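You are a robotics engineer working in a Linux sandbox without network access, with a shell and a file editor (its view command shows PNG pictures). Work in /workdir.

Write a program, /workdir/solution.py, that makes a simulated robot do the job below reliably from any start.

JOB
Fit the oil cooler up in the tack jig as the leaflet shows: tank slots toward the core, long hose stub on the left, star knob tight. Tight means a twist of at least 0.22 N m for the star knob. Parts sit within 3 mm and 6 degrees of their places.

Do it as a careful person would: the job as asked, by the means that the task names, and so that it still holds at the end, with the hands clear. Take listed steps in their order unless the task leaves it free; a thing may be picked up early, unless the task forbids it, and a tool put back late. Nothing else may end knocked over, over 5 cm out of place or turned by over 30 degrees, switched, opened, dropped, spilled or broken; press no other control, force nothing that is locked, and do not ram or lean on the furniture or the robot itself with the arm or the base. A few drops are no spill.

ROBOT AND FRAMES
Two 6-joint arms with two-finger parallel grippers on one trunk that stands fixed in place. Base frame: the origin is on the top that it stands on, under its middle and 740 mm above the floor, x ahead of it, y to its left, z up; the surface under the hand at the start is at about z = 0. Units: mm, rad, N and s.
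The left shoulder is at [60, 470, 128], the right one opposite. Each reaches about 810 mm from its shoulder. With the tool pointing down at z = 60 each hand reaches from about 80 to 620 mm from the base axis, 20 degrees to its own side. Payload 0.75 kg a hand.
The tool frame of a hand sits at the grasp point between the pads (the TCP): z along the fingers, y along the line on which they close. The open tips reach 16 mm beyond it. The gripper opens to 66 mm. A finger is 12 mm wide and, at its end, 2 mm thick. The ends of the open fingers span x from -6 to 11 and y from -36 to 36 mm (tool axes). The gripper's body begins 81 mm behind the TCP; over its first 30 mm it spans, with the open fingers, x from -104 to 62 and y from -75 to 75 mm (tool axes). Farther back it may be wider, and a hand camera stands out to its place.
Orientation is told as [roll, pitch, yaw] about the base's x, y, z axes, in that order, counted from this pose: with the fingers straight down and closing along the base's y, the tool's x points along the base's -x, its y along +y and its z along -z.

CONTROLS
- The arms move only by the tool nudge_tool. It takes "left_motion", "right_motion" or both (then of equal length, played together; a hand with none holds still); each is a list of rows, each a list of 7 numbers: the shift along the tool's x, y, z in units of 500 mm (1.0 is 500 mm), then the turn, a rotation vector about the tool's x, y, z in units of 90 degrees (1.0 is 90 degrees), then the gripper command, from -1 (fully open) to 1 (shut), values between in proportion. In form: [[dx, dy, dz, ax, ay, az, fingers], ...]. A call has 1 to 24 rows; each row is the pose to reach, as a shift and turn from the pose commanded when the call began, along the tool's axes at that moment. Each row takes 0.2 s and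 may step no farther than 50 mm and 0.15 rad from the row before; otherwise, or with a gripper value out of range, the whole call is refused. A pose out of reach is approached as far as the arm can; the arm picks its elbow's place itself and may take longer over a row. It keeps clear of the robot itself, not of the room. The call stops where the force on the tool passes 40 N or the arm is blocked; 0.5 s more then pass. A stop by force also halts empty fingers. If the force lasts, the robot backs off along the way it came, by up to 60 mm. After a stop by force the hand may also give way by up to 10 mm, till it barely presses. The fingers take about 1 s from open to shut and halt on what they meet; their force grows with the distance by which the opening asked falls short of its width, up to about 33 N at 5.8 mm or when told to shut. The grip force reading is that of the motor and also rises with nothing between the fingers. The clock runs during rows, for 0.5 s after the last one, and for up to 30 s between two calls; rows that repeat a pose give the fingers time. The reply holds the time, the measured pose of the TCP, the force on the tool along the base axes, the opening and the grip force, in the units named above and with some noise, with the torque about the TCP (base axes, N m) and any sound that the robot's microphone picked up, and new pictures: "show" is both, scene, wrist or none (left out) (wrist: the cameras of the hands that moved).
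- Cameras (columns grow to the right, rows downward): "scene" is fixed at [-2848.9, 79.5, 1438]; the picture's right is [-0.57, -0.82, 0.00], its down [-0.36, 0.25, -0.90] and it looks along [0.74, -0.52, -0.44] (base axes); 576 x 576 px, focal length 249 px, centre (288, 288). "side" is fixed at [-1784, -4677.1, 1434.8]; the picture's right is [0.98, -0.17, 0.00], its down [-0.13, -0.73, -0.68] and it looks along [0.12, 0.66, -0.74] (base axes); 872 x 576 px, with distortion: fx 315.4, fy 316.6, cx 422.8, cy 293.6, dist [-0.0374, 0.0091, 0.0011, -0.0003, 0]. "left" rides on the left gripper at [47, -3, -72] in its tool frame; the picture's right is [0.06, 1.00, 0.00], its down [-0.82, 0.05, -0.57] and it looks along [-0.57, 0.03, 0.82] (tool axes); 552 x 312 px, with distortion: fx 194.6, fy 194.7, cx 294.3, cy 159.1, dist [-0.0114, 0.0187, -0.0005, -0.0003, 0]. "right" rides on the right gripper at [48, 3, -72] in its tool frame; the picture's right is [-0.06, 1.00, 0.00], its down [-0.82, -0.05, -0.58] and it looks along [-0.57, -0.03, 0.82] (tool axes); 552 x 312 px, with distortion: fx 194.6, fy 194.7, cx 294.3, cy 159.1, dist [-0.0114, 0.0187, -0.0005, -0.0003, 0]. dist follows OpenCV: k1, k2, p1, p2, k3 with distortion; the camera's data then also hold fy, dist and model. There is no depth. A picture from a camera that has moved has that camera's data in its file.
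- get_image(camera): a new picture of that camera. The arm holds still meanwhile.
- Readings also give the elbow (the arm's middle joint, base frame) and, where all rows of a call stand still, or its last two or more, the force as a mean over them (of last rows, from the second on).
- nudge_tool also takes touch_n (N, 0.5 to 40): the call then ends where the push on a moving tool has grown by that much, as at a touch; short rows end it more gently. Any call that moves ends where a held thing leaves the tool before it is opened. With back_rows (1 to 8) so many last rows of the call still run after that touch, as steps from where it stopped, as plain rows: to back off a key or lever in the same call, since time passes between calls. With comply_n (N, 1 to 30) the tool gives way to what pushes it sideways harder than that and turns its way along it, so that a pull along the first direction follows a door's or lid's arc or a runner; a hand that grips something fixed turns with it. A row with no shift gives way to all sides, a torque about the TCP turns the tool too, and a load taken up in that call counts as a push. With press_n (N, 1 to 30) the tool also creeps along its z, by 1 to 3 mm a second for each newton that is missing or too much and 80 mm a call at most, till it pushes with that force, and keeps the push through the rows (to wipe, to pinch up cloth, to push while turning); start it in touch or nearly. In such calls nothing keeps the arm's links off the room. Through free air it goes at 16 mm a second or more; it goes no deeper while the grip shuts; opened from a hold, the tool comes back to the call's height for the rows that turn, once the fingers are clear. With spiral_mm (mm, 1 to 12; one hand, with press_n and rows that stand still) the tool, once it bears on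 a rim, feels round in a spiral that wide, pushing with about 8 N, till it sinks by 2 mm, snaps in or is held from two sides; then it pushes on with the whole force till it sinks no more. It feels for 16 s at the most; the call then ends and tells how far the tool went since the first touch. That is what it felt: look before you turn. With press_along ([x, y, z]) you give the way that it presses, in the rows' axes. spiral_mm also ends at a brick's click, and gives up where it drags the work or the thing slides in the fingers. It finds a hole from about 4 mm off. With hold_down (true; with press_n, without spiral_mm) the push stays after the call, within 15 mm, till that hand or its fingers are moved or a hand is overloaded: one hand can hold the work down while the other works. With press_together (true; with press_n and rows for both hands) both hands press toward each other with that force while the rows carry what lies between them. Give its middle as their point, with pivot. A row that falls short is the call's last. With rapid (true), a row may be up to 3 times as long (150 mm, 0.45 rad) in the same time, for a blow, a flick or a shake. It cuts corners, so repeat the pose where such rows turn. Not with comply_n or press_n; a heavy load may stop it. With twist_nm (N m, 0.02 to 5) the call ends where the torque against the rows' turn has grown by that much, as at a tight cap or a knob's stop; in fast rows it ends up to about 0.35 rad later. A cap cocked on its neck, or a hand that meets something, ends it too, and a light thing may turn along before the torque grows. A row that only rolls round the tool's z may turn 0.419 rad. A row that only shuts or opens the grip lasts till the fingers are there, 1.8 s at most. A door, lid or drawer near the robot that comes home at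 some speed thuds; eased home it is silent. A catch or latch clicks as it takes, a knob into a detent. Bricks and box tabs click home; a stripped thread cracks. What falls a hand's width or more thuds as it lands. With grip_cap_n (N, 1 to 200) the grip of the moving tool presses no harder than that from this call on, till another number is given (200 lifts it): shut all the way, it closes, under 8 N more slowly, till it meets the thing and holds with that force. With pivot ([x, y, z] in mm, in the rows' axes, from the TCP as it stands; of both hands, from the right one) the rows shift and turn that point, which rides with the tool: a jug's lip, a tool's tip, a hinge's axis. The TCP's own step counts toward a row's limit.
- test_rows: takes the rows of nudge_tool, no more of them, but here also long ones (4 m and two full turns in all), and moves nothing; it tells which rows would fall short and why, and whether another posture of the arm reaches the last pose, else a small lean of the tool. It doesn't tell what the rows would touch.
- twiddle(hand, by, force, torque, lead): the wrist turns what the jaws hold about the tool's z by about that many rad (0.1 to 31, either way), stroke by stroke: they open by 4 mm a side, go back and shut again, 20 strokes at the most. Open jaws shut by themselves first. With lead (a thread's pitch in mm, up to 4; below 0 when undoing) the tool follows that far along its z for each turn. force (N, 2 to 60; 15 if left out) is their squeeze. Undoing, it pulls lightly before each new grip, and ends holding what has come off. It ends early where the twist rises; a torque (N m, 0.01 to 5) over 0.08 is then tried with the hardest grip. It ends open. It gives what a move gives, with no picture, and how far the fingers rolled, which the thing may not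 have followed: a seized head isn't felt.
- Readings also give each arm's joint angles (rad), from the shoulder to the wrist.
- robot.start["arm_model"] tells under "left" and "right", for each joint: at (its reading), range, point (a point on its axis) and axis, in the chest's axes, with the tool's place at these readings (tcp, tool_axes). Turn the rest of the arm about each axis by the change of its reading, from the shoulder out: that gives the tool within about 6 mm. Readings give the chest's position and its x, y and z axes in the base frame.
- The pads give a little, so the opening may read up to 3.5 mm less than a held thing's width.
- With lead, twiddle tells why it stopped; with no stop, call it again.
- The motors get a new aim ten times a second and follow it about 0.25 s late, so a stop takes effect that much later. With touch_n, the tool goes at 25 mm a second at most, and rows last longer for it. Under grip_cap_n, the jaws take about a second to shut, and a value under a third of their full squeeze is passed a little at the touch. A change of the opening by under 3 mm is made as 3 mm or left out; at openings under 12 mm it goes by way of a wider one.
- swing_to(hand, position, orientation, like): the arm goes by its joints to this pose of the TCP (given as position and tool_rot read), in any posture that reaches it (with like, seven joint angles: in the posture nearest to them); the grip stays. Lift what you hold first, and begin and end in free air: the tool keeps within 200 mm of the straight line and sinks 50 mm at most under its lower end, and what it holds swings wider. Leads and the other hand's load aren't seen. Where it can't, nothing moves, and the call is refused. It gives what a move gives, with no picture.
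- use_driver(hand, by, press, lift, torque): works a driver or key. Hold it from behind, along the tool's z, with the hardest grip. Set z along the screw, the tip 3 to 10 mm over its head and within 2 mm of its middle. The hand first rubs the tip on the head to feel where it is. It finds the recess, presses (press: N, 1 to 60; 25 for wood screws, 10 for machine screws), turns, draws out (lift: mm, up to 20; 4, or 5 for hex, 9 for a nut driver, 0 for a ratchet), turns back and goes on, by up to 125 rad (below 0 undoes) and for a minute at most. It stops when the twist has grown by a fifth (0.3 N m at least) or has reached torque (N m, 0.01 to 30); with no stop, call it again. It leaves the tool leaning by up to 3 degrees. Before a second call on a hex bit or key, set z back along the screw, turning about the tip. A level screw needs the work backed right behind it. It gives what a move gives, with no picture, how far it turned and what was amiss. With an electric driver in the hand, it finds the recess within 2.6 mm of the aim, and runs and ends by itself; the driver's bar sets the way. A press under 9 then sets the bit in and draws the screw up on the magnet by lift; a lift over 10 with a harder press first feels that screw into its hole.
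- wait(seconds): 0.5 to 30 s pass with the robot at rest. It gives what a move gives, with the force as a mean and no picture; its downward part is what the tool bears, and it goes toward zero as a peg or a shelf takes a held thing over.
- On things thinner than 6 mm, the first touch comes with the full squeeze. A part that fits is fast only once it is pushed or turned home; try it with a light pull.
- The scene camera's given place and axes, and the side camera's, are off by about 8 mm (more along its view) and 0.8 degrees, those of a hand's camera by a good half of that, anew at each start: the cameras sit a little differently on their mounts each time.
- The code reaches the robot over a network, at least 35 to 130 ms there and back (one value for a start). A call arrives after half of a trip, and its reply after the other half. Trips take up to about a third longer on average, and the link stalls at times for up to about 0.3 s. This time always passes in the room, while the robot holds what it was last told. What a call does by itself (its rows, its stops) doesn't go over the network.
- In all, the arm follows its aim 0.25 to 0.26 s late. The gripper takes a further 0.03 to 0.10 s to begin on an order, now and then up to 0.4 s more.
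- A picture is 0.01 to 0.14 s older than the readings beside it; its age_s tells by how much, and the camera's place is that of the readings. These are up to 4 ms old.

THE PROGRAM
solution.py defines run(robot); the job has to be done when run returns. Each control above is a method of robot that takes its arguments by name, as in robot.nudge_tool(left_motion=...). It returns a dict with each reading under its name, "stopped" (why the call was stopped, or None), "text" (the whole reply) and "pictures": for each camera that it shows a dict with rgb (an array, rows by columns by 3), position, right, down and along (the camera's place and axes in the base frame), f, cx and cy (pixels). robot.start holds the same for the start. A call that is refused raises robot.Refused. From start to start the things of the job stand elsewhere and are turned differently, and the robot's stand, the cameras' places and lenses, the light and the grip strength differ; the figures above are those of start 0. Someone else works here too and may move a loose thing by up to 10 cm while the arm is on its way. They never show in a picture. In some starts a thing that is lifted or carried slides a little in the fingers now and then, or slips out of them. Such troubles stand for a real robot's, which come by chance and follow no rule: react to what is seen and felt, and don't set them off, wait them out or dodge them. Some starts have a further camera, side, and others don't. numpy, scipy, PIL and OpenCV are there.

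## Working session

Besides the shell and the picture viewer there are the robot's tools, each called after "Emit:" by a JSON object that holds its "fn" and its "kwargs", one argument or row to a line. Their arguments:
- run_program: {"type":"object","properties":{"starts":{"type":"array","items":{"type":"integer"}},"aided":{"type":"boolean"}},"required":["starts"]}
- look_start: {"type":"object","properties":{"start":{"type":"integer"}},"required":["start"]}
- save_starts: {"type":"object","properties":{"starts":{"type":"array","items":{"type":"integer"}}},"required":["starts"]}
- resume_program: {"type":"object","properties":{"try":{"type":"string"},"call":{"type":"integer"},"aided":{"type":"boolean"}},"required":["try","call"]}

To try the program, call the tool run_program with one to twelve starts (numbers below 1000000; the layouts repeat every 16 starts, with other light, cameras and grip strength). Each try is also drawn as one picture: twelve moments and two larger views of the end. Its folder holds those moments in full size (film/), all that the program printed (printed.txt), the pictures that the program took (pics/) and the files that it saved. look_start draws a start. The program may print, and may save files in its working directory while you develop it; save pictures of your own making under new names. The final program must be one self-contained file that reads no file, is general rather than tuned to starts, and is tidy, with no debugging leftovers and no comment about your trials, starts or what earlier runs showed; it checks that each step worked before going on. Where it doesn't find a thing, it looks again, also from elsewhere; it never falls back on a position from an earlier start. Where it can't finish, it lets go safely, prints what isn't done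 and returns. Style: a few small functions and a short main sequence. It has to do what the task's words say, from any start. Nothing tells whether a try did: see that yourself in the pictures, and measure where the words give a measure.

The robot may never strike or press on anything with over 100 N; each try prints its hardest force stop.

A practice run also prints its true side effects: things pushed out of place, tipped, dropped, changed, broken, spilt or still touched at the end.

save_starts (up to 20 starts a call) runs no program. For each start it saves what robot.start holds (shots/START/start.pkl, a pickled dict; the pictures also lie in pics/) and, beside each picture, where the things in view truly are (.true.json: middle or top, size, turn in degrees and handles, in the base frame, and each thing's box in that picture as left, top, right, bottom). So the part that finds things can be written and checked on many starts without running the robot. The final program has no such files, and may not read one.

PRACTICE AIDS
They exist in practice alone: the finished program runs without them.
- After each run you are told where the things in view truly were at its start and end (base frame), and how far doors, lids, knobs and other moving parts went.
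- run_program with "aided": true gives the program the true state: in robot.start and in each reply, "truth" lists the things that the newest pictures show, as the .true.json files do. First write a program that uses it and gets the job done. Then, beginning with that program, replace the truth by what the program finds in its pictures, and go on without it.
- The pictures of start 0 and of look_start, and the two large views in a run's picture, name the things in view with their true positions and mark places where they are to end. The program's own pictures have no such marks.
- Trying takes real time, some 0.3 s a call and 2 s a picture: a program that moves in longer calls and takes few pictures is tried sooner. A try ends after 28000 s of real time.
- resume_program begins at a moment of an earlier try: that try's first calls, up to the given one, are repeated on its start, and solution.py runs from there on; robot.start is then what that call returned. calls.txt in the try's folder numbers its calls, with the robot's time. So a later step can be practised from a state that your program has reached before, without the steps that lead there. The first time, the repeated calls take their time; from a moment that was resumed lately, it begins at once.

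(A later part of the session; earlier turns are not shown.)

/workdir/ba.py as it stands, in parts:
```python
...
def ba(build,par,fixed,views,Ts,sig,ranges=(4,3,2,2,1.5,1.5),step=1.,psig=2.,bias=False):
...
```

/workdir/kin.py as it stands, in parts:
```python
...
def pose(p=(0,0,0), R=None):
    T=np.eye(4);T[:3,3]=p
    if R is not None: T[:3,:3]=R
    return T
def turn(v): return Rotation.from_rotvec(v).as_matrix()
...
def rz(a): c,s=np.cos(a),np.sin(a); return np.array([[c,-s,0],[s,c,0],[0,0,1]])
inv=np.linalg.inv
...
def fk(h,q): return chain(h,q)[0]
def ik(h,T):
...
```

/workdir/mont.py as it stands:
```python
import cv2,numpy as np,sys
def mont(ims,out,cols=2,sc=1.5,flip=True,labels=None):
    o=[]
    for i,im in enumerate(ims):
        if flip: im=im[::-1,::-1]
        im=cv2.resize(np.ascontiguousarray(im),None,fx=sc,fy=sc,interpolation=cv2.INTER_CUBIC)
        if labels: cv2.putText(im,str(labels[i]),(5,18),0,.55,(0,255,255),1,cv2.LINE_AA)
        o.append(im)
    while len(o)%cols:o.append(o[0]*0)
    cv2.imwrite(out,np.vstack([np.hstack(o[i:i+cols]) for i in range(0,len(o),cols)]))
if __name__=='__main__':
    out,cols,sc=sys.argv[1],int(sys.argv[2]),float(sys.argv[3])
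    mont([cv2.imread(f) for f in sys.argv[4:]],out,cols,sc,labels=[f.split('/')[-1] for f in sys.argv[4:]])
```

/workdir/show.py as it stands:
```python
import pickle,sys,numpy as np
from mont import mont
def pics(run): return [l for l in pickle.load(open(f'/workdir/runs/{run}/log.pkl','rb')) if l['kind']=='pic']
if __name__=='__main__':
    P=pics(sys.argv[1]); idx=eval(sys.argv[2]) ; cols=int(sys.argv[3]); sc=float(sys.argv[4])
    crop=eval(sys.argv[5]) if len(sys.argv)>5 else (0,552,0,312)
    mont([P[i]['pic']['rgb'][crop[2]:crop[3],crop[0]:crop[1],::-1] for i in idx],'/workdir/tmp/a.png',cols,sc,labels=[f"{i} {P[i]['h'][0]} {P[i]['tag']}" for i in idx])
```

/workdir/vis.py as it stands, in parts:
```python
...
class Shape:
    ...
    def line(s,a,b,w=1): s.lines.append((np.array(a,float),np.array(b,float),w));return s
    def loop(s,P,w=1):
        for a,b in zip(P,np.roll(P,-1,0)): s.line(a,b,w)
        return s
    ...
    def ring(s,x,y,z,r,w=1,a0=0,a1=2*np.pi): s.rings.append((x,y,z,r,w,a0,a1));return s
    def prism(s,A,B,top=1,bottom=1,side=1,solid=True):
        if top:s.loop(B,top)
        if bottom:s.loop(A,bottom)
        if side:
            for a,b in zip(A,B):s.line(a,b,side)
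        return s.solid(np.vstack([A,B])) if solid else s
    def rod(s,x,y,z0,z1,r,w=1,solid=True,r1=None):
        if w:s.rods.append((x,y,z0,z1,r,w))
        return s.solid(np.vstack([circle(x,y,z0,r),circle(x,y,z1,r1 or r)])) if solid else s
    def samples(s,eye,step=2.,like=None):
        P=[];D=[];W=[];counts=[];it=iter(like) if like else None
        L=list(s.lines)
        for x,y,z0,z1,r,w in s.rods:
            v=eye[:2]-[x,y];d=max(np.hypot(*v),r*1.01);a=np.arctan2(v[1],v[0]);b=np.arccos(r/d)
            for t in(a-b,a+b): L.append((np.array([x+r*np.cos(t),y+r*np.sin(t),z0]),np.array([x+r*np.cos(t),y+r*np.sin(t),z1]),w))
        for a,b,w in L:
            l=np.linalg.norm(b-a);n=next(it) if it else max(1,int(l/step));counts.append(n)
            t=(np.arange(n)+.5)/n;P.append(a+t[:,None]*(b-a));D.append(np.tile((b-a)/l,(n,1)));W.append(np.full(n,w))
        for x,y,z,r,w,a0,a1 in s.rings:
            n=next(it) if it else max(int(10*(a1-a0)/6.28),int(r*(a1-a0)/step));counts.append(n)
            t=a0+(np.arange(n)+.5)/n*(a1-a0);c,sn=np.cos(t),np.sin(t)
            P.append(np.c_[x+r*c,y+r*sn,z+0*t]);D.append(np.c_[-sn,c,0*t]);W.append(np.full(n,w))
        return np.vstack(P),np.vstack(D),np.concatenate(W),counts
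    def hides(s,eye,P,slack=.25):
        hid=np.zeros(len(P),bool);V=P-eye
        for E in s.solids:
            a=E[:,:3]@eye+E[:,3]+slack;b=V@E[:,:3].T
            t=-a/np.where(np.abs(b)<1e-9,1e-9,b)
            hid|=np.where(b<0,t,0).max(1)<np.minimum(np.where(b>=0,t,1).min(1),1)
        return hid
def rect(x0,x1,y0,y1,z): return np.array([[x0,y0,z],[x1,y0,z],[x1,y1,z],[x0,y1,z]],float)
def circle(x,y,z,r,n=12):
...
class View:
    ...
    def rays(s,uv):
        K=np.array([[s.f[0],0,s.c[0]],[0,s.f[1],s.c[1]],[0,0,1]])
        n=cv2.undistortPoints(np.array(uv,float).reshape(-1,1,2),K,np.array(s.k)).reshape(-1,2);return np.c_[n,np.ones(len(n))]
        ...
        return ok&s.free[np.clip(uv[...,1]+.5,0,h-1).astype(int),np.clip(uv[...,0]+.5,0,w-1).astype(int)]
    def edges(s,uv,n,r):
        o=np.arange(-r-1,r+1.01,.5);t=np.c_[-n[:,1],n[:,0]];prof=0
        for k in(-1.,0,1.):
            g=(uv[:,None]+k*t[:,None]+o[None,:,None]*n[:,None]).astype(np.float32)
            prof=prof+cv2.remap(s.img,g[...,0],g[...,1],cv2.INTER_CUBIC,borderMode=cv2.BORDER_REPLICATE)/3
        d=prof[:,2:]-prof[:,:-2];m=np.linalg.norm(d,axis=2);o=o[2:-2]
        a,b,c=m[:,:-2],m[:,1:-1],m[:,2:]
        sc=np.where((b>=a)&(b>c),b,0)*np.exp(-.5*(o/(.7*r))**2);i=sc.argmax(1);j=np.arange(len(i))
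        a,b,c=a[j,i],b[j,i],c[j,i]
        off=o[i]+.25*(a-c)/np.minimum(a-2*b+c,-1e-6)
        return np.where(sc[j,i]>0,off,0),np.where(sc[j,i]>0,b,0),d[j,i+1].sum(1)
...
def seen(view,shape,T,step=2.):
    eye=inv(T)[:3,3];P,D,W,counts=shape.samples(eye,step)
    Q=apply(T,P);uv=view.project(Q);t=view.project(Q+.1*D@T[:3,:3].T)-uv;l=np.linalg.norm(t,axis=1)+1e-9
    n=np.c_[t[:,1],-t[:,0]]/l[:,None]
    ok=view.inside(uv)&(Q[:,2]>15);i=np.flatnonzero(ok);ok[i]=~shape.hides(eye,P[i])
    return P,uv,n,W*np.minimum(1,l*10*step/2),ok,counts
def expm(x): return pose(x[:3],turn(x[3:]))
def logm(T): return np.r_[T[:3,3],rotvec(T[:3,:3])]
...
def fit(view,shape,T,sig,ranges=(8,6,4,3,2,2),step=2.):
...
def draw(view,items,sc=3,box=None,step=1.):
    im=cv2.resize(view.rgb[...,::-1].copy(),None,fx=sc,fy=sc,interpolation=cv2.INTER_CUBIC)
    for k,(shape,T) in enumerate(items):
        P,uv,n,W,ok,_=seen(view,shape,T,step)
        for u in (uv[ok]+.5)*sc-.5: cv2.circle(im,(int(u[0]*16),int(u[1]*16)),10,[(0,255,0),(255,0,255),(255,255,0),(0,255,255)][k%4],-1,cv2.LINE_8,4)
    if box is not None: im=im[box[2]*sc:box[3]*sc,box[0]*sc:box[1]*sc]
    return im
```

View /workdir/tmp/a.png

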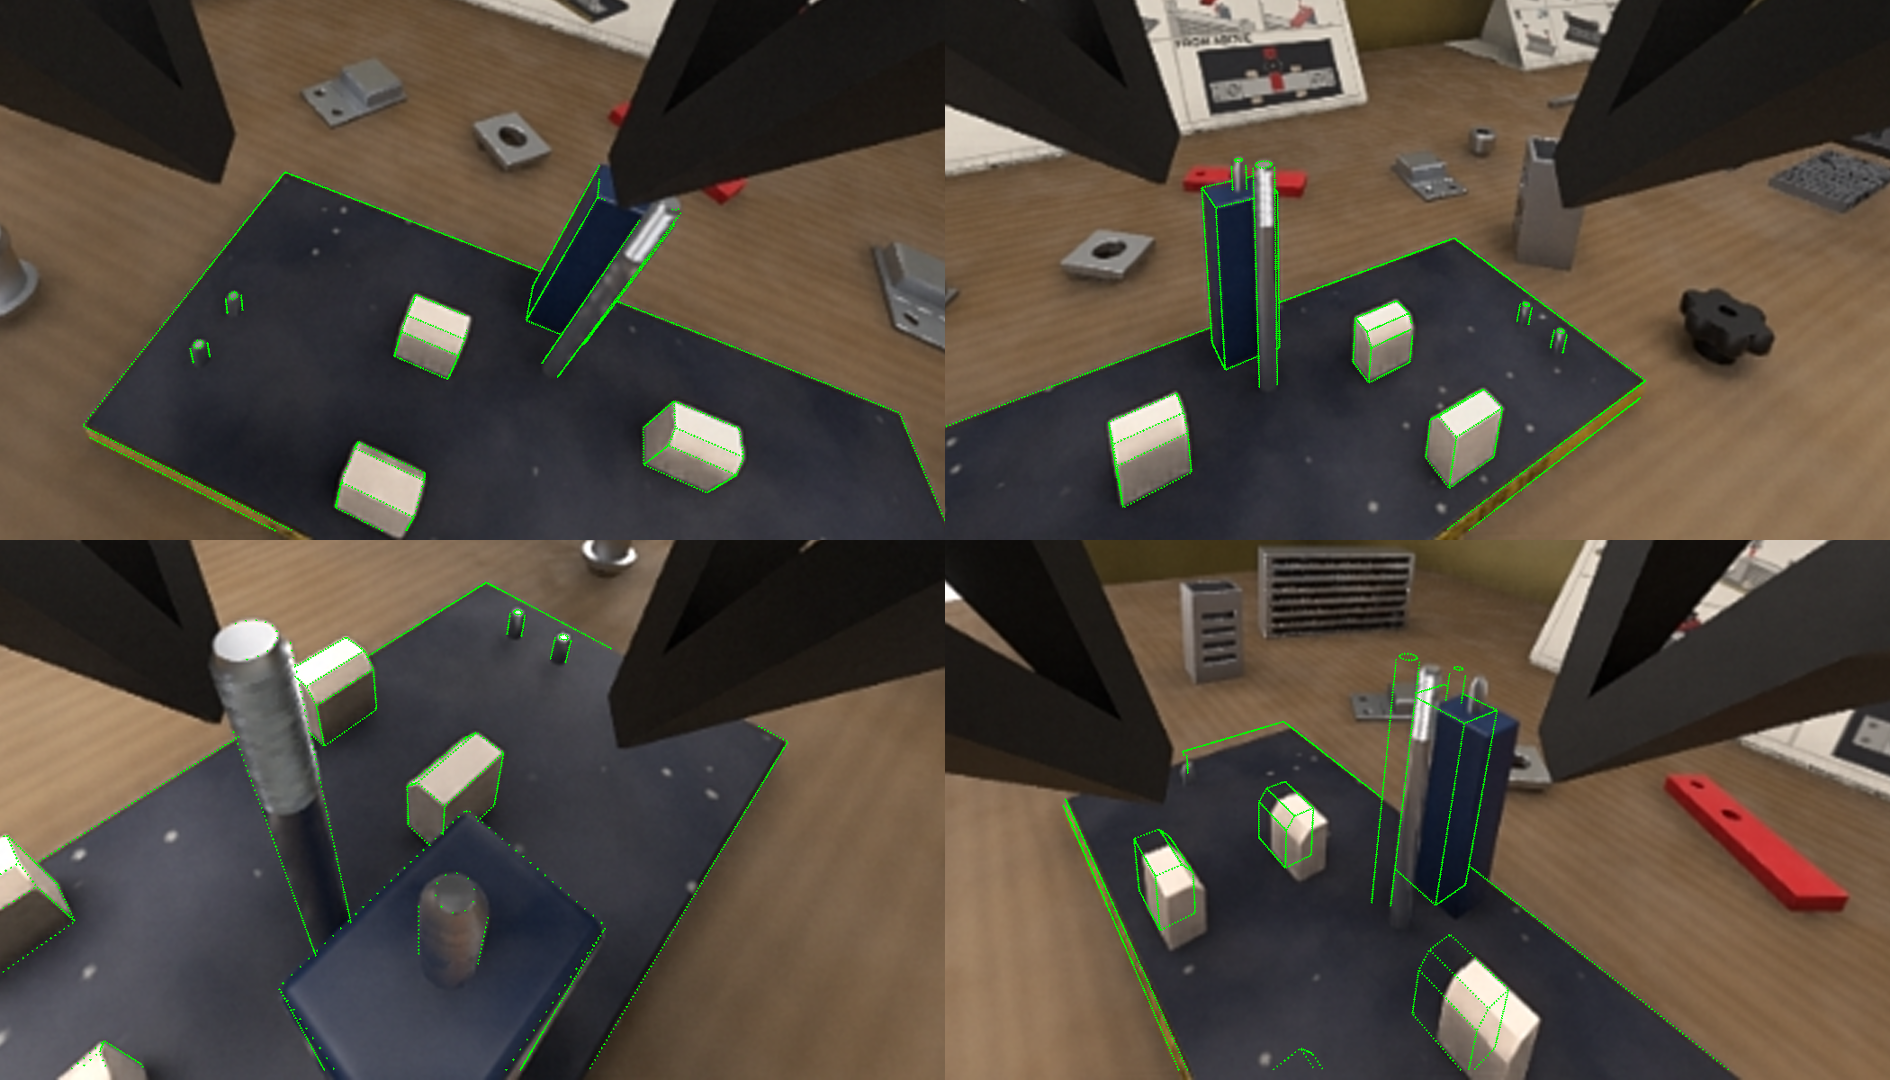

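```bash
cd /workdir; python3 - <<'EOF'
s=open('vis.py').read()
s=s.replace("""        hid=np.zeros(len(P),bool);V=P-eye
        for E in s.solids:
            a=E[:,:3]@eye+E[:,3]+slack;b=V@E[:,:3].T
            t=-a/np.where(np.abs(b)<1e-9,1e-9,b)
            hid|=np.where(b<0,t,0).max(1)<np.minimum(np.where(b>=0,t,1).min(1),1)
        return hid
""","""        if not s.solids or not len(P): return np.zeros(len(P),bool)
        E=np.vstack(s.solids);first=np.cumsum([0]+[len(e) for e in s.solids[:-1]])
        a=(E[:,:3]@eye+E[:,3]+slack).astype(np.float32);b=(E[:,:3]@(P-eye).T).astype(np.float32)+np.float32(1e-9)
        t=-a[:,None]/b
        return (np.maximum.reduceat(t*(b<0),first)<np.minimum(np.minimum.reduceat(np.where(b>0,t,np.float32(1)),first),1)).any(0)
""")
s=s.replace("""        for a,b,w in L:
            l=np.linalg.norm(b-a);n=next(it) if it else max(1,int(l/step));counts.append(n)
            t=(np.arange(n)+.5)/n;P.append(a+t[:,None]*(b-a));D.append(np.tile((b-a)/l,(n,1)));W.append(np.full(n,w))
""","""        if L:
            A=np.array([l[0] for l in L]);B=np.array([l[1] for l in L])-A;l=np.linalg.norm(B,axis=1)
            n=np.array([next(it) for _ in L]) if it else np.maximum(1,(l/step).astype(int));counts+=list(n)
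            i=np.repeat(np.arange(len(L)),n);t=(np.arange(len(i))-(np.cumsum(n)-n)[i]+.5)/n[i]
            P.append(A[i]+t[:,None]*B[i]);D.append((B/l[:,None])[i]);W.append(np.array([l[2] for l in L],float)[i])
""")
s=s.replace("""    def edges(s,uv,n,r):""","""    def maps(s):
        if not hasattr(s,'_m'):
            im=cv2.GaussianBlur(s.img,(0,0),.7);gx=cv2.Sobel(im,-1,1,0)/8;gy=cv2.Sobel(im,-1,0,1)/8
            xx,yy,xy=(gx*gx).sum(2),(gy*gy).sum(2),(gx*gy).sum(2);M=[]
            for k in range(8):
                c,n=np.cos(k*np.pi/8),np.sin(k*np.pi/8);al=xx*c*c+yy*n*n+2*xy*c*n;e=np.maximum(al-3*(xx+yy-al),0)
                m=cv2.GaussianBlur((e/(e+36)*s.free).astype(np.float32),(0,0),1.2);M.append(np.pad(m,PAD))
            s._m=np.array(M)
        return s._m
    def edges(s,uv,n,r):""")
s+='''
PAD=40
def shifts(view,shape,T,r,step=3.):
    P,uv,n,W,ok,_=seen(view,shape,T,step);uv,n,W=uv[ok],n[ok],W[ok]
    if len(uv)<8: return 0,T
    k=np.round(np.arctan2(n[:,1],n[:,0])/np.pi*8).astype(int)%8;u,v=(np.round(uv).astype(int)+PAD-r).T
    win=np.lib.stride_tricks.sliding_window_view(view.maps(),(2*r+1,2*r+1),(1,2))
    S=np.tensordot(W,win[k,v,u],1)/W.sum();dy,dx=np.unravel_index(S.argmax(),S.shape)
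    c=uv.mean(0);a,b=view.rays([c,c+[dx-r,dy-r]]);a/=np.linalg.norm(a);b/=np.linalg.norm(b)
    return S.max(),pose(R=turn(np.cross(a,b)))@T
def search(view,shape,Ts,r,sig,keep=3,step=2.):
    C=sorted((shifts(view,shape,T,r) for T in Ts),key=lambda c:-c[0])[:keep]
    return max((fit(view,shape,T,sig,(5,4,3,2,2),step) for _,T in C),key=lambda f:f[1])
'''
open('vis.py','w').write(s)
EOF
cat > m4.py <<'EOF'
import vis,sys,json
from ba import *
from show import *
from mont import mont
P=pics('007_start3');masks=pickle.load(open('tmp/masks.pkl','rb'))
things=json.load(open('/workdir/shots/3/pics/000_left.true.json'))['things']
def foot(p):
    globals().update(p);s=Shape()
    s.prism(rect(-31,31,-20,20,0),rect(-31,31,-20,20,t),bottom=.3,side=0)
    s.prism(rect(c-a,c+a,-b,b,t),rect(c-a,c+a,-b,b,zc),top=.5,bottom=.3,side=.3)
    s.prism(rect(c-a,c+a,-b,b,zc),rect(c-a+ch,c+a-ch,-b+ch,b-ch,zt),bottom=0,side=.3)
    return s.ring(hx,hy,t,hr).ring(hx,-hy,t,hr)
def lid(p):
    globals().update(p);s=Shape()
    s.prism(rect(-18,18,-20,20,t),rect(-18,18,-20,20,12),bottom=.3,side=0)
    return s.ring(0,0,12,hr)
def tank(p):
    globals().update(p);s=Shape()
    s.prism(rect(-18,18,-20,20,0),rect(-18,18,-20,20,zt),bottom=.5,side=.5)
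    return s.loop(rect(-a,a,-b,b,zt))
def core(p):
    globals().update(p);s=Shape()
    return s.prism(rect(-80,80,-b,b,0),rect(-80,80,-b,b,zt),bottom=.3,side=.3)
def strap(p):
    globals().update(p);s=Shape()
    return s.prism(rect(-a,a,-47,47,0),rect(-a,a,-47,47,t),side=.3).ring(0,y1,t,r1).ring(0,y2,t,r2)
def stub(p):
    globals().update(p);s=Shape()
    return s.ring(0,0,44,r0).ring(0,0,44,r1).ring(0,0,zf,13).rod(0,0,zf,40,r2).rod(0,0,zb,42,r3,0)
def boss(p):
    globals().update(p);s=Shape()
    return s.ring(0,0,24,r0).ring(0,0,24,r1).rod(0,0,zf,23,13,.3).ring(0,0,zf,13,.3)
def knob(p):
    globals().update(p);s=Shape().ring(0,0,27,r0)
    for k in range(6):
        a=k*np.pi/3;s.ring(d*np.cos(a),d*np.sin(a),27,r1,1,a-1.4,a+1.4).ring(0,0,27,r2,1,a+.4,a+.65)
    return s
M=dict(foot=(foot,dict(t=4,c=-13,a=14.5,b=16.5,zc=13,zt=16,ch=1.5,hx=21.5,hy=11,hr=3.5),[(2,range(6,12)),(4,range(50,56))],2),
lid=(lid,dict(t=6,hr=10),[(6,range(18,24))],1),tank=(tank,dict(zt=76,a=15,b=17),[(3,range(12,18)),(5,range(56,62))],1),
core=(core,dict(b=20,zt=86),[(0,range(6))],1),strap=(strap,dict(a=13,t=10,y1=9,r1=4.5,y2=37,r2=3.5),[(1,range(44,50))],2),
stub=(stub,dict(r0=6,r1=8.5,zf=12,r2=8.5,zb=38,r3=9.5),[(7,range(24,30))],1),boss=(boss,dict(r0=6,r1=12,zf=8),[(8,range(62,68))],1),
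knob=(knob,dict(r0=4,d=15,r1=5.5,r2=16),[(9,range(68,74))],1))
ims=[];out={}
for name in sys.argv[1:]:
    build,par,sets,ns=M[name];V=[];Ts=[];ids=[]
    for ti,idx in sets:
        th=things[ti]
        for i in idx:
            p=P[i];v=View(p['pic']);v.free=masks[p['h']]
            dz=9 if p['h']=='left' else 0
            H=[inv(v.given)@pose([*th['centre'][:2],dz+z],rz(np.radians(th['yaw']+1.6+180*k))) for k in range(ns) for z in(-8,-4,0,4,8)]
            T,q,_=search(v,build(par),H,25,[8,8,8,.03,.03,.05],step=1);V.append(v);Ts.append(T);ids.append(i)
            if i==idx[0]:print(name,'turn',np.degrees(logm(inv(H[0])@T)[5]).round())
    pp,Ts=ba(build,par,[],V,Ts,[8,8,8,.03,.03,.05],bias=True,step=.7)
    ims+=[draw(V[i],[(build(pp),Ts[i])],3,(214,374,45,175)) for i in(1,3,4)]
mont(ims,'tmp/a.png',6,.66)
EOF
time python3 m4.py foot lid tank core strap stub boss knob
```

```text
foot turn 0.0
foot turn -1.0
t=0.03(0.07) c=-13.12(0.03) a=14.66(0.02) b=16.68(0.03) zc=10.16(0.11) zt=12.58(0.09) ch=1.40(0.03) hx=21.11(0.03) hy=11.07(0.02) hr=3.71(0.02) bias -0.03
[0.76 0.68 0.87 0.78 0.77 0.86 0.73 0.81 0.82 0.73 0.88 0.82]
lid turn -0.0
t=5.93(0.20) hr=10.14(0.13) bias 0.39
[0.77 0.81 0.7  0.68 0.78 0.76]
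tank turn -1.0
tank turn 2.0
zt=75.24(0.39) a=15.36(0.03) b=17.36(0.04) bias 0.07
[0.91 0.87 0.82 0.81 0.85 0.72 0.42 0.59 0.46 0.51 0.83 0.87]
core turn -0.0
b=20.02(0.08) zt=83.65(0.30) bias 0.17
[0.86 0.68 0.83 0.82 0.78 0.86]
strap turn -1.0
a=12.95(0.04) t=9.99(0.17) y1=8.78(0.11) r1=4.74(0.07) y2=37.02(0.09) r2=3.77(0.07) bias 0.09
[0.81 0.77 0.66 0.86 0.77 0.75]
stub turn -0.0
r0=5.98(0.08) r1=8.91(0.07) zf=11.52(0.59) r2=9.46(0.12) zb=38.00(2.00) r3=9.50(2.00) bias 0.05
[0.76 0.89 0.79 0.79 0.87 0.78]
boss turn 0.0
r0=6.09(0.08) r1=12.18(0.12) zf=7.38(0.43) bias 0.01
[0.51 0.73 0.81 0.82 0.87 0.88]
knob turn -1.0
r0=3.90(0.11) d=14.86(0.37) r1=5.60(0.15) r2=15.85(0.39) bias -0.69
[0.79 0.6  0.62 0.53 0.79 0.88]
real	0m29.295s
user	0m29.524s
sys	0m1.790s
```

View /workdir/tmp/a.png

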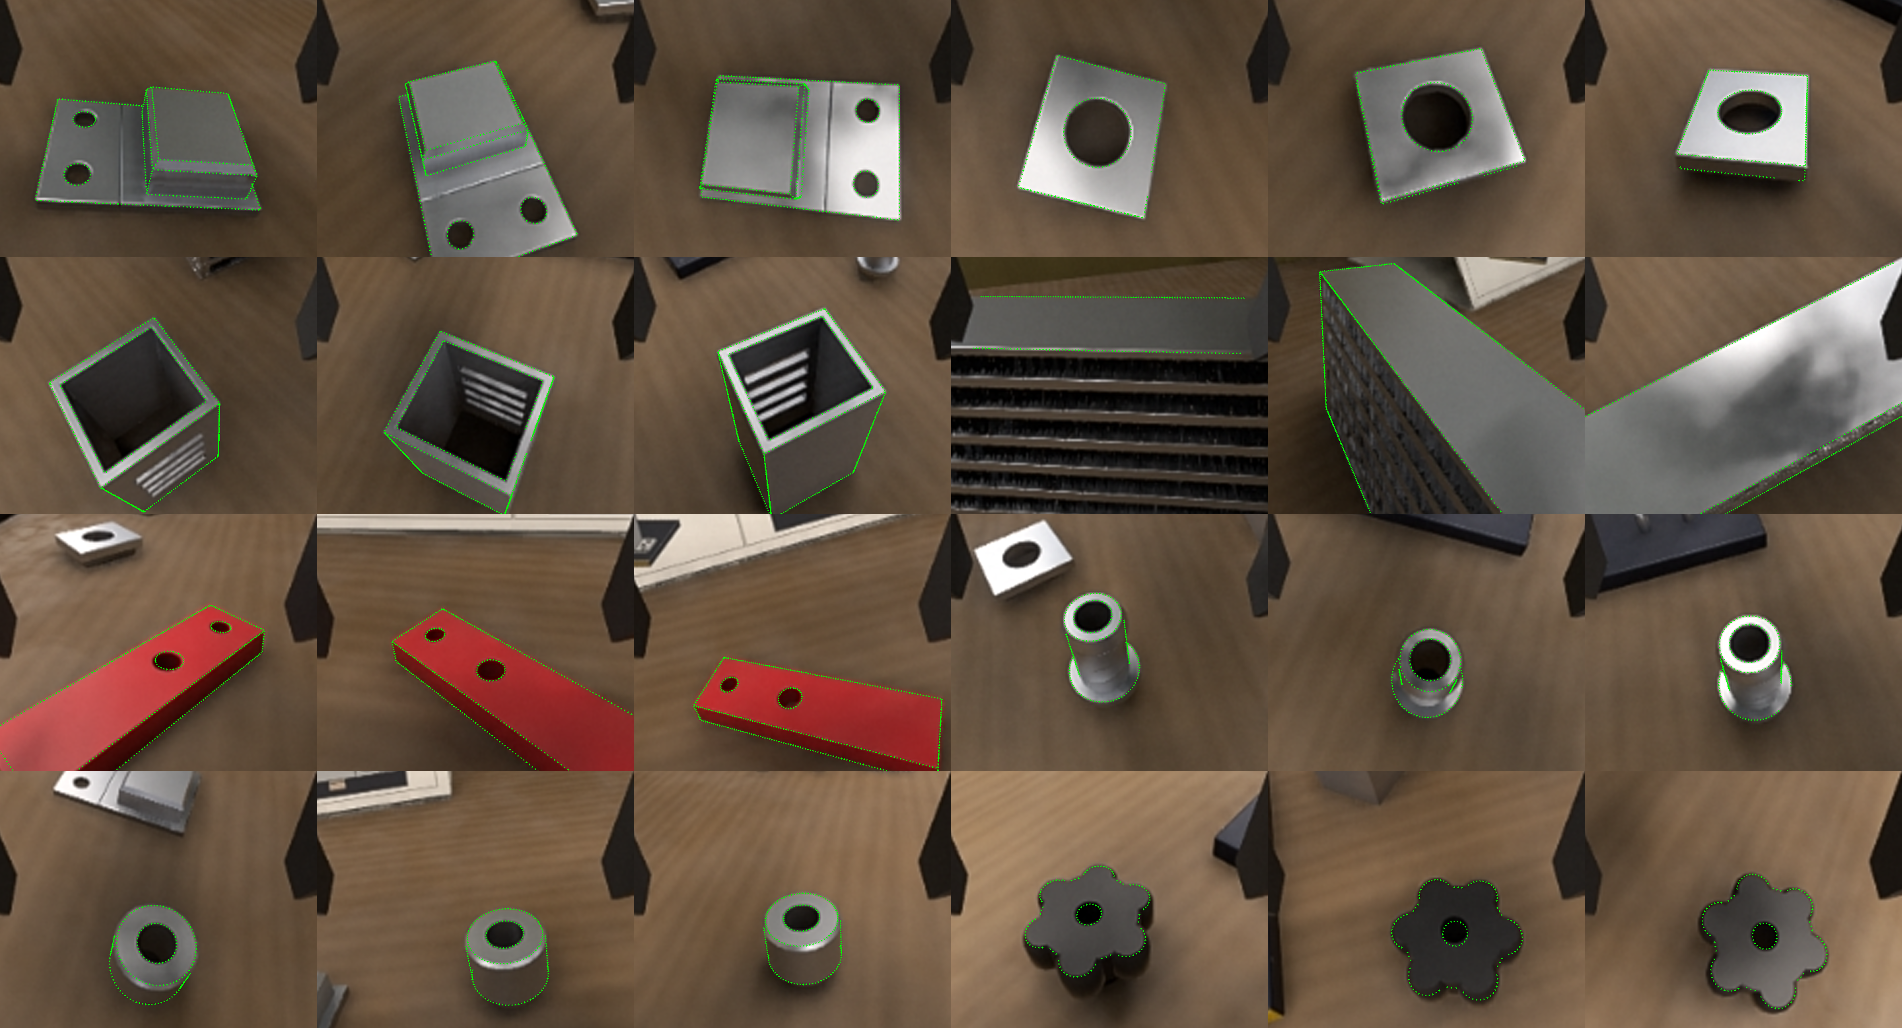

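```bash
cd /workdir; cat > shapes.py <<'EOF'
from vis import *
def jig():
    s=Shape();s.prism(rect(-45,90,-155,155,0),rect(-45,90,-155,155,11.8),side=0,bottom=.3)
    prof=[(20.7,12),(34.5,12),(34.5,38.1),(24.7,38.1),(20.7,32.2)]
    for a in(1,-1):
        for b in(1,-1):
            s.prism(np.array([[a*x,b*40.2,z] for x,z in prof]),np.array([[a*x,b*63.9,z] for x,z in prof]))
            s.rod(a*11,b*133,12,21,3,.5,False).ring(a*11,b*133,24.3,1.6,.5)
    s.prism(rect(60.4,79.8,-13.7,13.7,12),rect(60.4,79.8,-13.7,13.7,98))
    s.rod(42,0,12,121,4).ring(42,0,122.5,3)
    s.rod(70,0,98,109,3).ring(70,0,112.4,1.6)
    return s
def foot():
    s=Shape();s.prism(rect(-31,31,-20,20,0),rect(-31,31,-20,20,3.7),bottom=0,side=0)
    s.prism(rect(-27.7,1.6,-16.7,16.7,4),rect(-27.7,1.6,-16.7,16.7,13.7),top=.3,bottom=0,side=0)
    s.prism(rect(-27.7,1.6,-16.7,16.7,13.7),rect(-26.3,.2,-15.3,15.3,16.1),bottom=0,side=0)
    return s.ring(21,11,3.7,3.7,2).ring(21,-11,3.7,3.7,2)
def lid():
    return Shape().prism(rect(-18,18,-20,20,6),rect(-18,18,-20,20,12),bottom=.2,side=0).ring(0,0,12,10.1)
def tank():
    return Shape().prism(rect(-18,18,-20,20,0),rect(-18,18,-20,20,76),bottom=.4,side=.3).loop(rect(-15.3,15.3,-17.3,17.3,76))
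def core():
    return Shape().prism(rect(-80,80,-20,20,0),rect(-80,80,-20,20,86),bottom=.3,side=.3)
def strap():
    return Shape().prism(rect(-13,13,-47,47,0),rect(-13,13,-47,47,10),side=.3,bottom=.5).ring(0,9,10,4.75,2).ring(0,37,10,3.75,2)
def stub():
    return Shape().ring(0,0,44,6).ring(0,0,44,8.9).ring(0,0,11.3,13).rod(0,0,11.3,42,9.4,.3)
def boss():
    return Shape().ring(0,0,24,6.1).ring(0,0,24,12.2).rod(0,0,8,23,13,.2).ring(0,0,8,13,.2)
def knob():
    s=Shape().ring(0,0,27,4,2)
    for k in range(6):
        a=k*np.pi/3;s.ring(15*np.cos(a),15*np.sin(a),26.5,5.8,1,a-1.4,a+1.4).ring(0,0,26.5,16,1,a+.4,a+.65)
    return s
EOF
cat > m5.py <<'EOF'
from shapes import *
from show import *
from scipy.optimize import least_squares
np.set_printoptions(suppress=True,linewidth=200,precision=2)
P=pics('007_start3');masks=pickle.load(open('tmp/masks.pkl','rb'))
J=[p for p in P if p['tag'] in('jig','grip')]
W=pose([248.5,50,0]);S=jig();D=[]
for p in J:
    v=View(p['pic']);v.free=masks[p['h']]
    H=[inv(v.given)@W@expm(np.array([0,0,z,0,0,a])) for z in(-8,0,8,16) for a in(-.03,0,.03,.06)]
    T,q,Hs=search(v,S,H,25,[8,8,8,.05,.05,.05],keep=4)
    D.append((p['h'],p['read'],v.given,W@inv(T),q,p['cmd'],Hs,T))
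pickle.dump(D,open('tmp/D3.pkl','wb'))
EOF
time python3 m5.py; cat > m6.py <<'EOF'
from shapes import *
import pickle,sys
from scipy.optimize import least_squares
np.set_printoptions(suppress=True,linewidth=200,precision=2)
D=pickle.load(open('tmp/D3.pkl','rb'))
for h in('left','right'):
    d=[x for x in D if x[0]==h and x[4]>.55]
    M0=inv(d[0][1])@d[0][2];print(M0[:3,3])
    def res(x,show=False):
        r=[]
        for _,read,given,cam,q,cmd,Hs,T in d:
            qq=ik(h,read);E=inv(fk(h,qq+x[:6]/1000)@M0@expm(x[6:12]*[1,1,1,.001,.001,.001])@inv(M0))@cam@inv(M0)
            e=logm(E)*[1,1,1,1000,1000,1000];r+=list(e*[1,1,1,.2,.2,.2])
            if show:
                Tq=cam@inv(M0@expm(x[6:12]*[1,1,1,.001,.001,.001]))
                print('%.2f'%q,qq,e.round(1),'dq',((ik(h,Tq)-qq)*1000).round(0),((qq-ik(h,cmd))*1000).round(0))
        return np.r_[r,x[:6]/50,x[6:9]/5,x[9:]/8]
    x=least_squares(res,np.zeros(12),loss='soft_l1').x;print(h,x);res(x,True)
EOF
python3 m6.py
```

```text
[ 48.13  -2.48 -70.67]
left [ -9.99   4.41   8.51   9.65 -19.79  17.57  -0.08  -2.53   5.38   1.15  -3.52  -1.77]
0.67 [-1.    0.39  1.08 -0.1   1.71 -2.93] [-0.2  0.4 -0.5  1.4  4.6  1.4] dq [-11.  -1.  14.  10. -25.  18.] [ 1.  9. -8. 10.  7.  7.]
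0.62 [-0.83  0.25  1.52 -0.29  1.4  -2.08] [ 0.2 -0.  -1.8  9.   7.2 -0.5] dq [ -8.  -4.  15.   8. -29.  18.] [-2. 20. -6. 11.  4. -5.]
0.77 [-1.01  0.37  1.07 -0.03  1.81 -1.82] [ 0.6  0.2 -0.7  3.6  0.7  2.1] dq [-11.   1.  11.  10. -23.  18.] [ 1. -1.  9.  2. -1. -7.]
0.72 [-1.26 -0.    1.75  0.28  1.25 -1.66] [ 1.   0.  -0.  -1.6 -5.8 -2.4] dq [-16.   6.   9.  17. -18.   7.] [ -3.  18.   1.   7.   3. -12.]
0.72 [-1.37  0.23  1.59  0.43  1.25 -1.57] [-0.   0.5  1.4 -7.  -3.8 -1.3] dq [-11.   9.   7.  14. -16.  13.] [ 1. -1. -9.  1. 10.  4.]
0.66 [-1.46 -0.08  1.91  0.54  0.95 -1.12] [ 1.  -0.5  0.8 -9.3 -2.4  4.1] dq [-17.  10.   7.  22. -13.   7.] [ 3. 17. -1. 10.  5. -5.]
0.58 [-1.    0.01  1.92 -0.04  0.97  0.04] [-0.8  0.4 -1.  -2.  -1.3 -2.8] dq [-10.   4.   5.  12. -17.  13.] [ 2. -1. -9. 11.  7. -0.]
0.70 [-1.14  0.41  1.08  0.09  1.75  0.23] [ 0.2 -1.   0.3  1.5 -0.3  1. ] dq [-11.   3.  12.   8. -22.  17.] [ 1.  6. -4.  6. 10. -1.]
0.62 [-0.98 -0.07  1.87 -0.23  0.93  0.77] [-1.5  0.1 -1.  -7.3 -1.  -0.4] dq [-15.   2.   7.  19. -23.   6.] [ -1.  21. -14.  18.  12.  -9.]
0.67 [-1.07  0.56  1.17 -0.15  1.38  1.24] [ 0.8  0.5 -0.1 -1.5  0.5 -2.5] dq [ -9.   4.   9.  11. -21.  16.] [ 7.  3. -2.  6. -2.  2.]
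0.73 [-1.2   0.58  0.84  0.05  1.68  1.57] [-0.3  0.2  1.   3.8  2.7  2.6] dq [-12.   9.   4.  13. -16.  19.] [ 0. -2. 18.  4. -4.  2.]
0.65 [-1.31  0.51  1.15  0.28  1.56  1.88] [-0.5 -0.4  1.5  5.8  0.2  0.7] dq [-11.   7.  10.  12. -18.  16.] [ -0.  37. -15.   8.   9.  -4.]
0.70 [-1.14  0.4   1.34  0.11  1.5   2.41] [-0.6 -0.8  0.3  2.2  0.5 -1.3] dq [-10.   2.  14.  12. -21.  16.] [ -1.  27. -13.  13.   7.   2.]
[ 47.64   4.41 -71.98]
right [ 20.85   4.43  -5.35 -44.31 -11.66  45.14  -1.46   5.55   5.    -4.68 -11.84  -3.81]
0.78 [ 1.27  0.31  1.29 -0.19  1.47 -2.83] [-0.6 -0.  -0.  -1.4  1.8  1.2] dq [ 22.   2.  -1. -46. -14.  48.] [  0. -16.  17.   0.  -5.   7.]
0.71 [ 1.04  0.51  1.12  0.09  1.63 -2.67] [ 0.5 -0.2  0.4  0.1 -6.9 -0.3] dq [ 19.  11. -15. -41.  -3.  44.] [-6. -0. -3. -0.  1. -3.]
0.62 [ 0.89  0.43  1.19  0.38  1.48 -1.3 ] [-0.  -0.3  0.5 -2.2 -0.8  1.3] dq [ 20.   7.  -8. -43. -10.  46.] [-1. 14.  1. -1. -4. -6.]
0.65 [ 1.22  0.35  1.34 -0.12  1.33 -0.38] [-0.  -0.6 -0.1 -5.7  3.9  2.5] dq [ 18.   9. -14. -39.  -2.  43.] [-1. 11. -2.  1.  0. -6.]
0.62 [ 1.35  0.18  1.71 -0.4   0.8   0.6 ] [ 0.   0.1  0.2  3.6 -0.  -1.1] dq [ 23.   6.  -7. -49.  -9.  49.] [ 1.  9. -3. -2.  6. -4.]
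0.70 [ 1.31  0.33  1.32 -0.22  1.23  0.77] [ 0.4  0.   0.3  1.5 -2.6 -0.2] dq [ 23.   3.  -2. -48. -14.  48.] [ 5. -9. 10. -2. -2.  2.]
0.68 [ 1.26  0.65  0.95 -0.22  1.65  1.37] [ 0.5  0.2  0.2  1.6 -1.2  2. ] dq [ 22.   6.  -7. -46. -10.  48.] [ 3. 16.  5. -7. -1. -2.]
0.75 [0.95 0.48 1.11 0.2  1.63 1.56] [-0.  -0.5  0.6 -3.7  2.6  3.1] dq [ 20.  -1.   5. -42. -20.  47.] [ 1. 17. -8. -1.  3. -4.]
0.75 [1.14 0.61 0.8  0.04 1.69 2.16] [ 0.3  0.   0.2 -2.8 -0.2  0.6] dq [ 22.   3.  -2. -46. -16.  47.] [  6. -25.  34.   3. -15.   0.]
0.70 [ 1.18  0.46  1.01 -0.04  1.59  2.74] [ 0.3 -0.3  0.2 -2.2 -0.9  0.3] dq [ 22.   5.  -6. -47. -12.  47.] [ -1.  23. -15.  -2.   8.  -8.]
0.58 [ 0.66 -0.15  2.2   1.22  0.8  -1.7 ] [-0.6  0.3 -0.9  5.5  0.2 -2.7] dq [ 23.  -1.  -3. -47. -18.  48.] [-3.  4.  1. 10.  9. -9.]
0.57 [ 0.66 -0.15  2.2   1.22  0.8  -1.7 ] [-0.5  0.5 -1.2  5.7  0.7 -3.5] dq [ 23.  -3.  -2. -48. -17.  48.] [-3.  4.  1. 10.  9. -9.]
0.57 [ 0.66 -0.15  2.2   1.22  0.8  -1.7 ] [-0.5  0.6 -1.5  6.4  0.4 -3.8] dq [ 22.  -4.  -1. -48. -18.  48.] [-3.  4.  1. 10.  9. -9.]
real	0m24.523s
user	0m30.355s
sys	0m1.316s
```

```bash
cd /workdir; cat > m7.py <<'EOF'
from shapes import *
from show import *
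P=pics('007_start3')
np.set_printoptions(suppress=True,linewidth=200,precision=2)
for h in('left','right'):
    M=np.array([logm(inv(p['read'])@View(p['pic']).given) for p in P if p['h']==h]);print(M.mean(0),M.std(0)*[1,1,1,1000,1000,1000])
print([(p['h'],p['o'][p['h']+'_grip_width']) for p in P[88:]])
ims=[]
for i in(37,91,93):
    im=P[i]['pic']['rgb'][...,::-1];im=(255*(im/255.)**.5).astype(np.uint8)
    im=cv2.resize(im,None,fx=3,fy=3,interpolation=cv2.INTER_CUBIC)[270:]
    for x in range(0,552,20):cv2.putText(im,str(x),(x*3+1,12),0,.35,(0,255,255));cv2.line(im,(x*3+1,0),(x*3+1,20),(0,255,255))
    for y in range(100,312,20):cv2.putText(im,str(y),(0,y*3-269),0,.35,(0,255,255));cv2.line(im,(0,y*3-269),(20,y*3-269),(0,255,255))
    ims.append(im)
cv2.imwrite('tmp/a.png',np.vstack(ims))
EOF
python3 m7.py
```

```text
[ 47.52  -2.87 -70.66  -0.49  -0.46   1.46] [0.55 0.44 0.19 0.73 0.74 0.68]
[ 47.41   2.69 -72.19  -0.47  -0.5    1.57] [0.87 0.99 0.49 0.94 0.7  0.67]
[('right', 65.9), ('left', 49.9), ('right', 49.9), ('left', 33.1), ('right', 33.1), ('left', 16.0), ('right', 17.2), ('left', 0.0), ('right', 0.0)]
```

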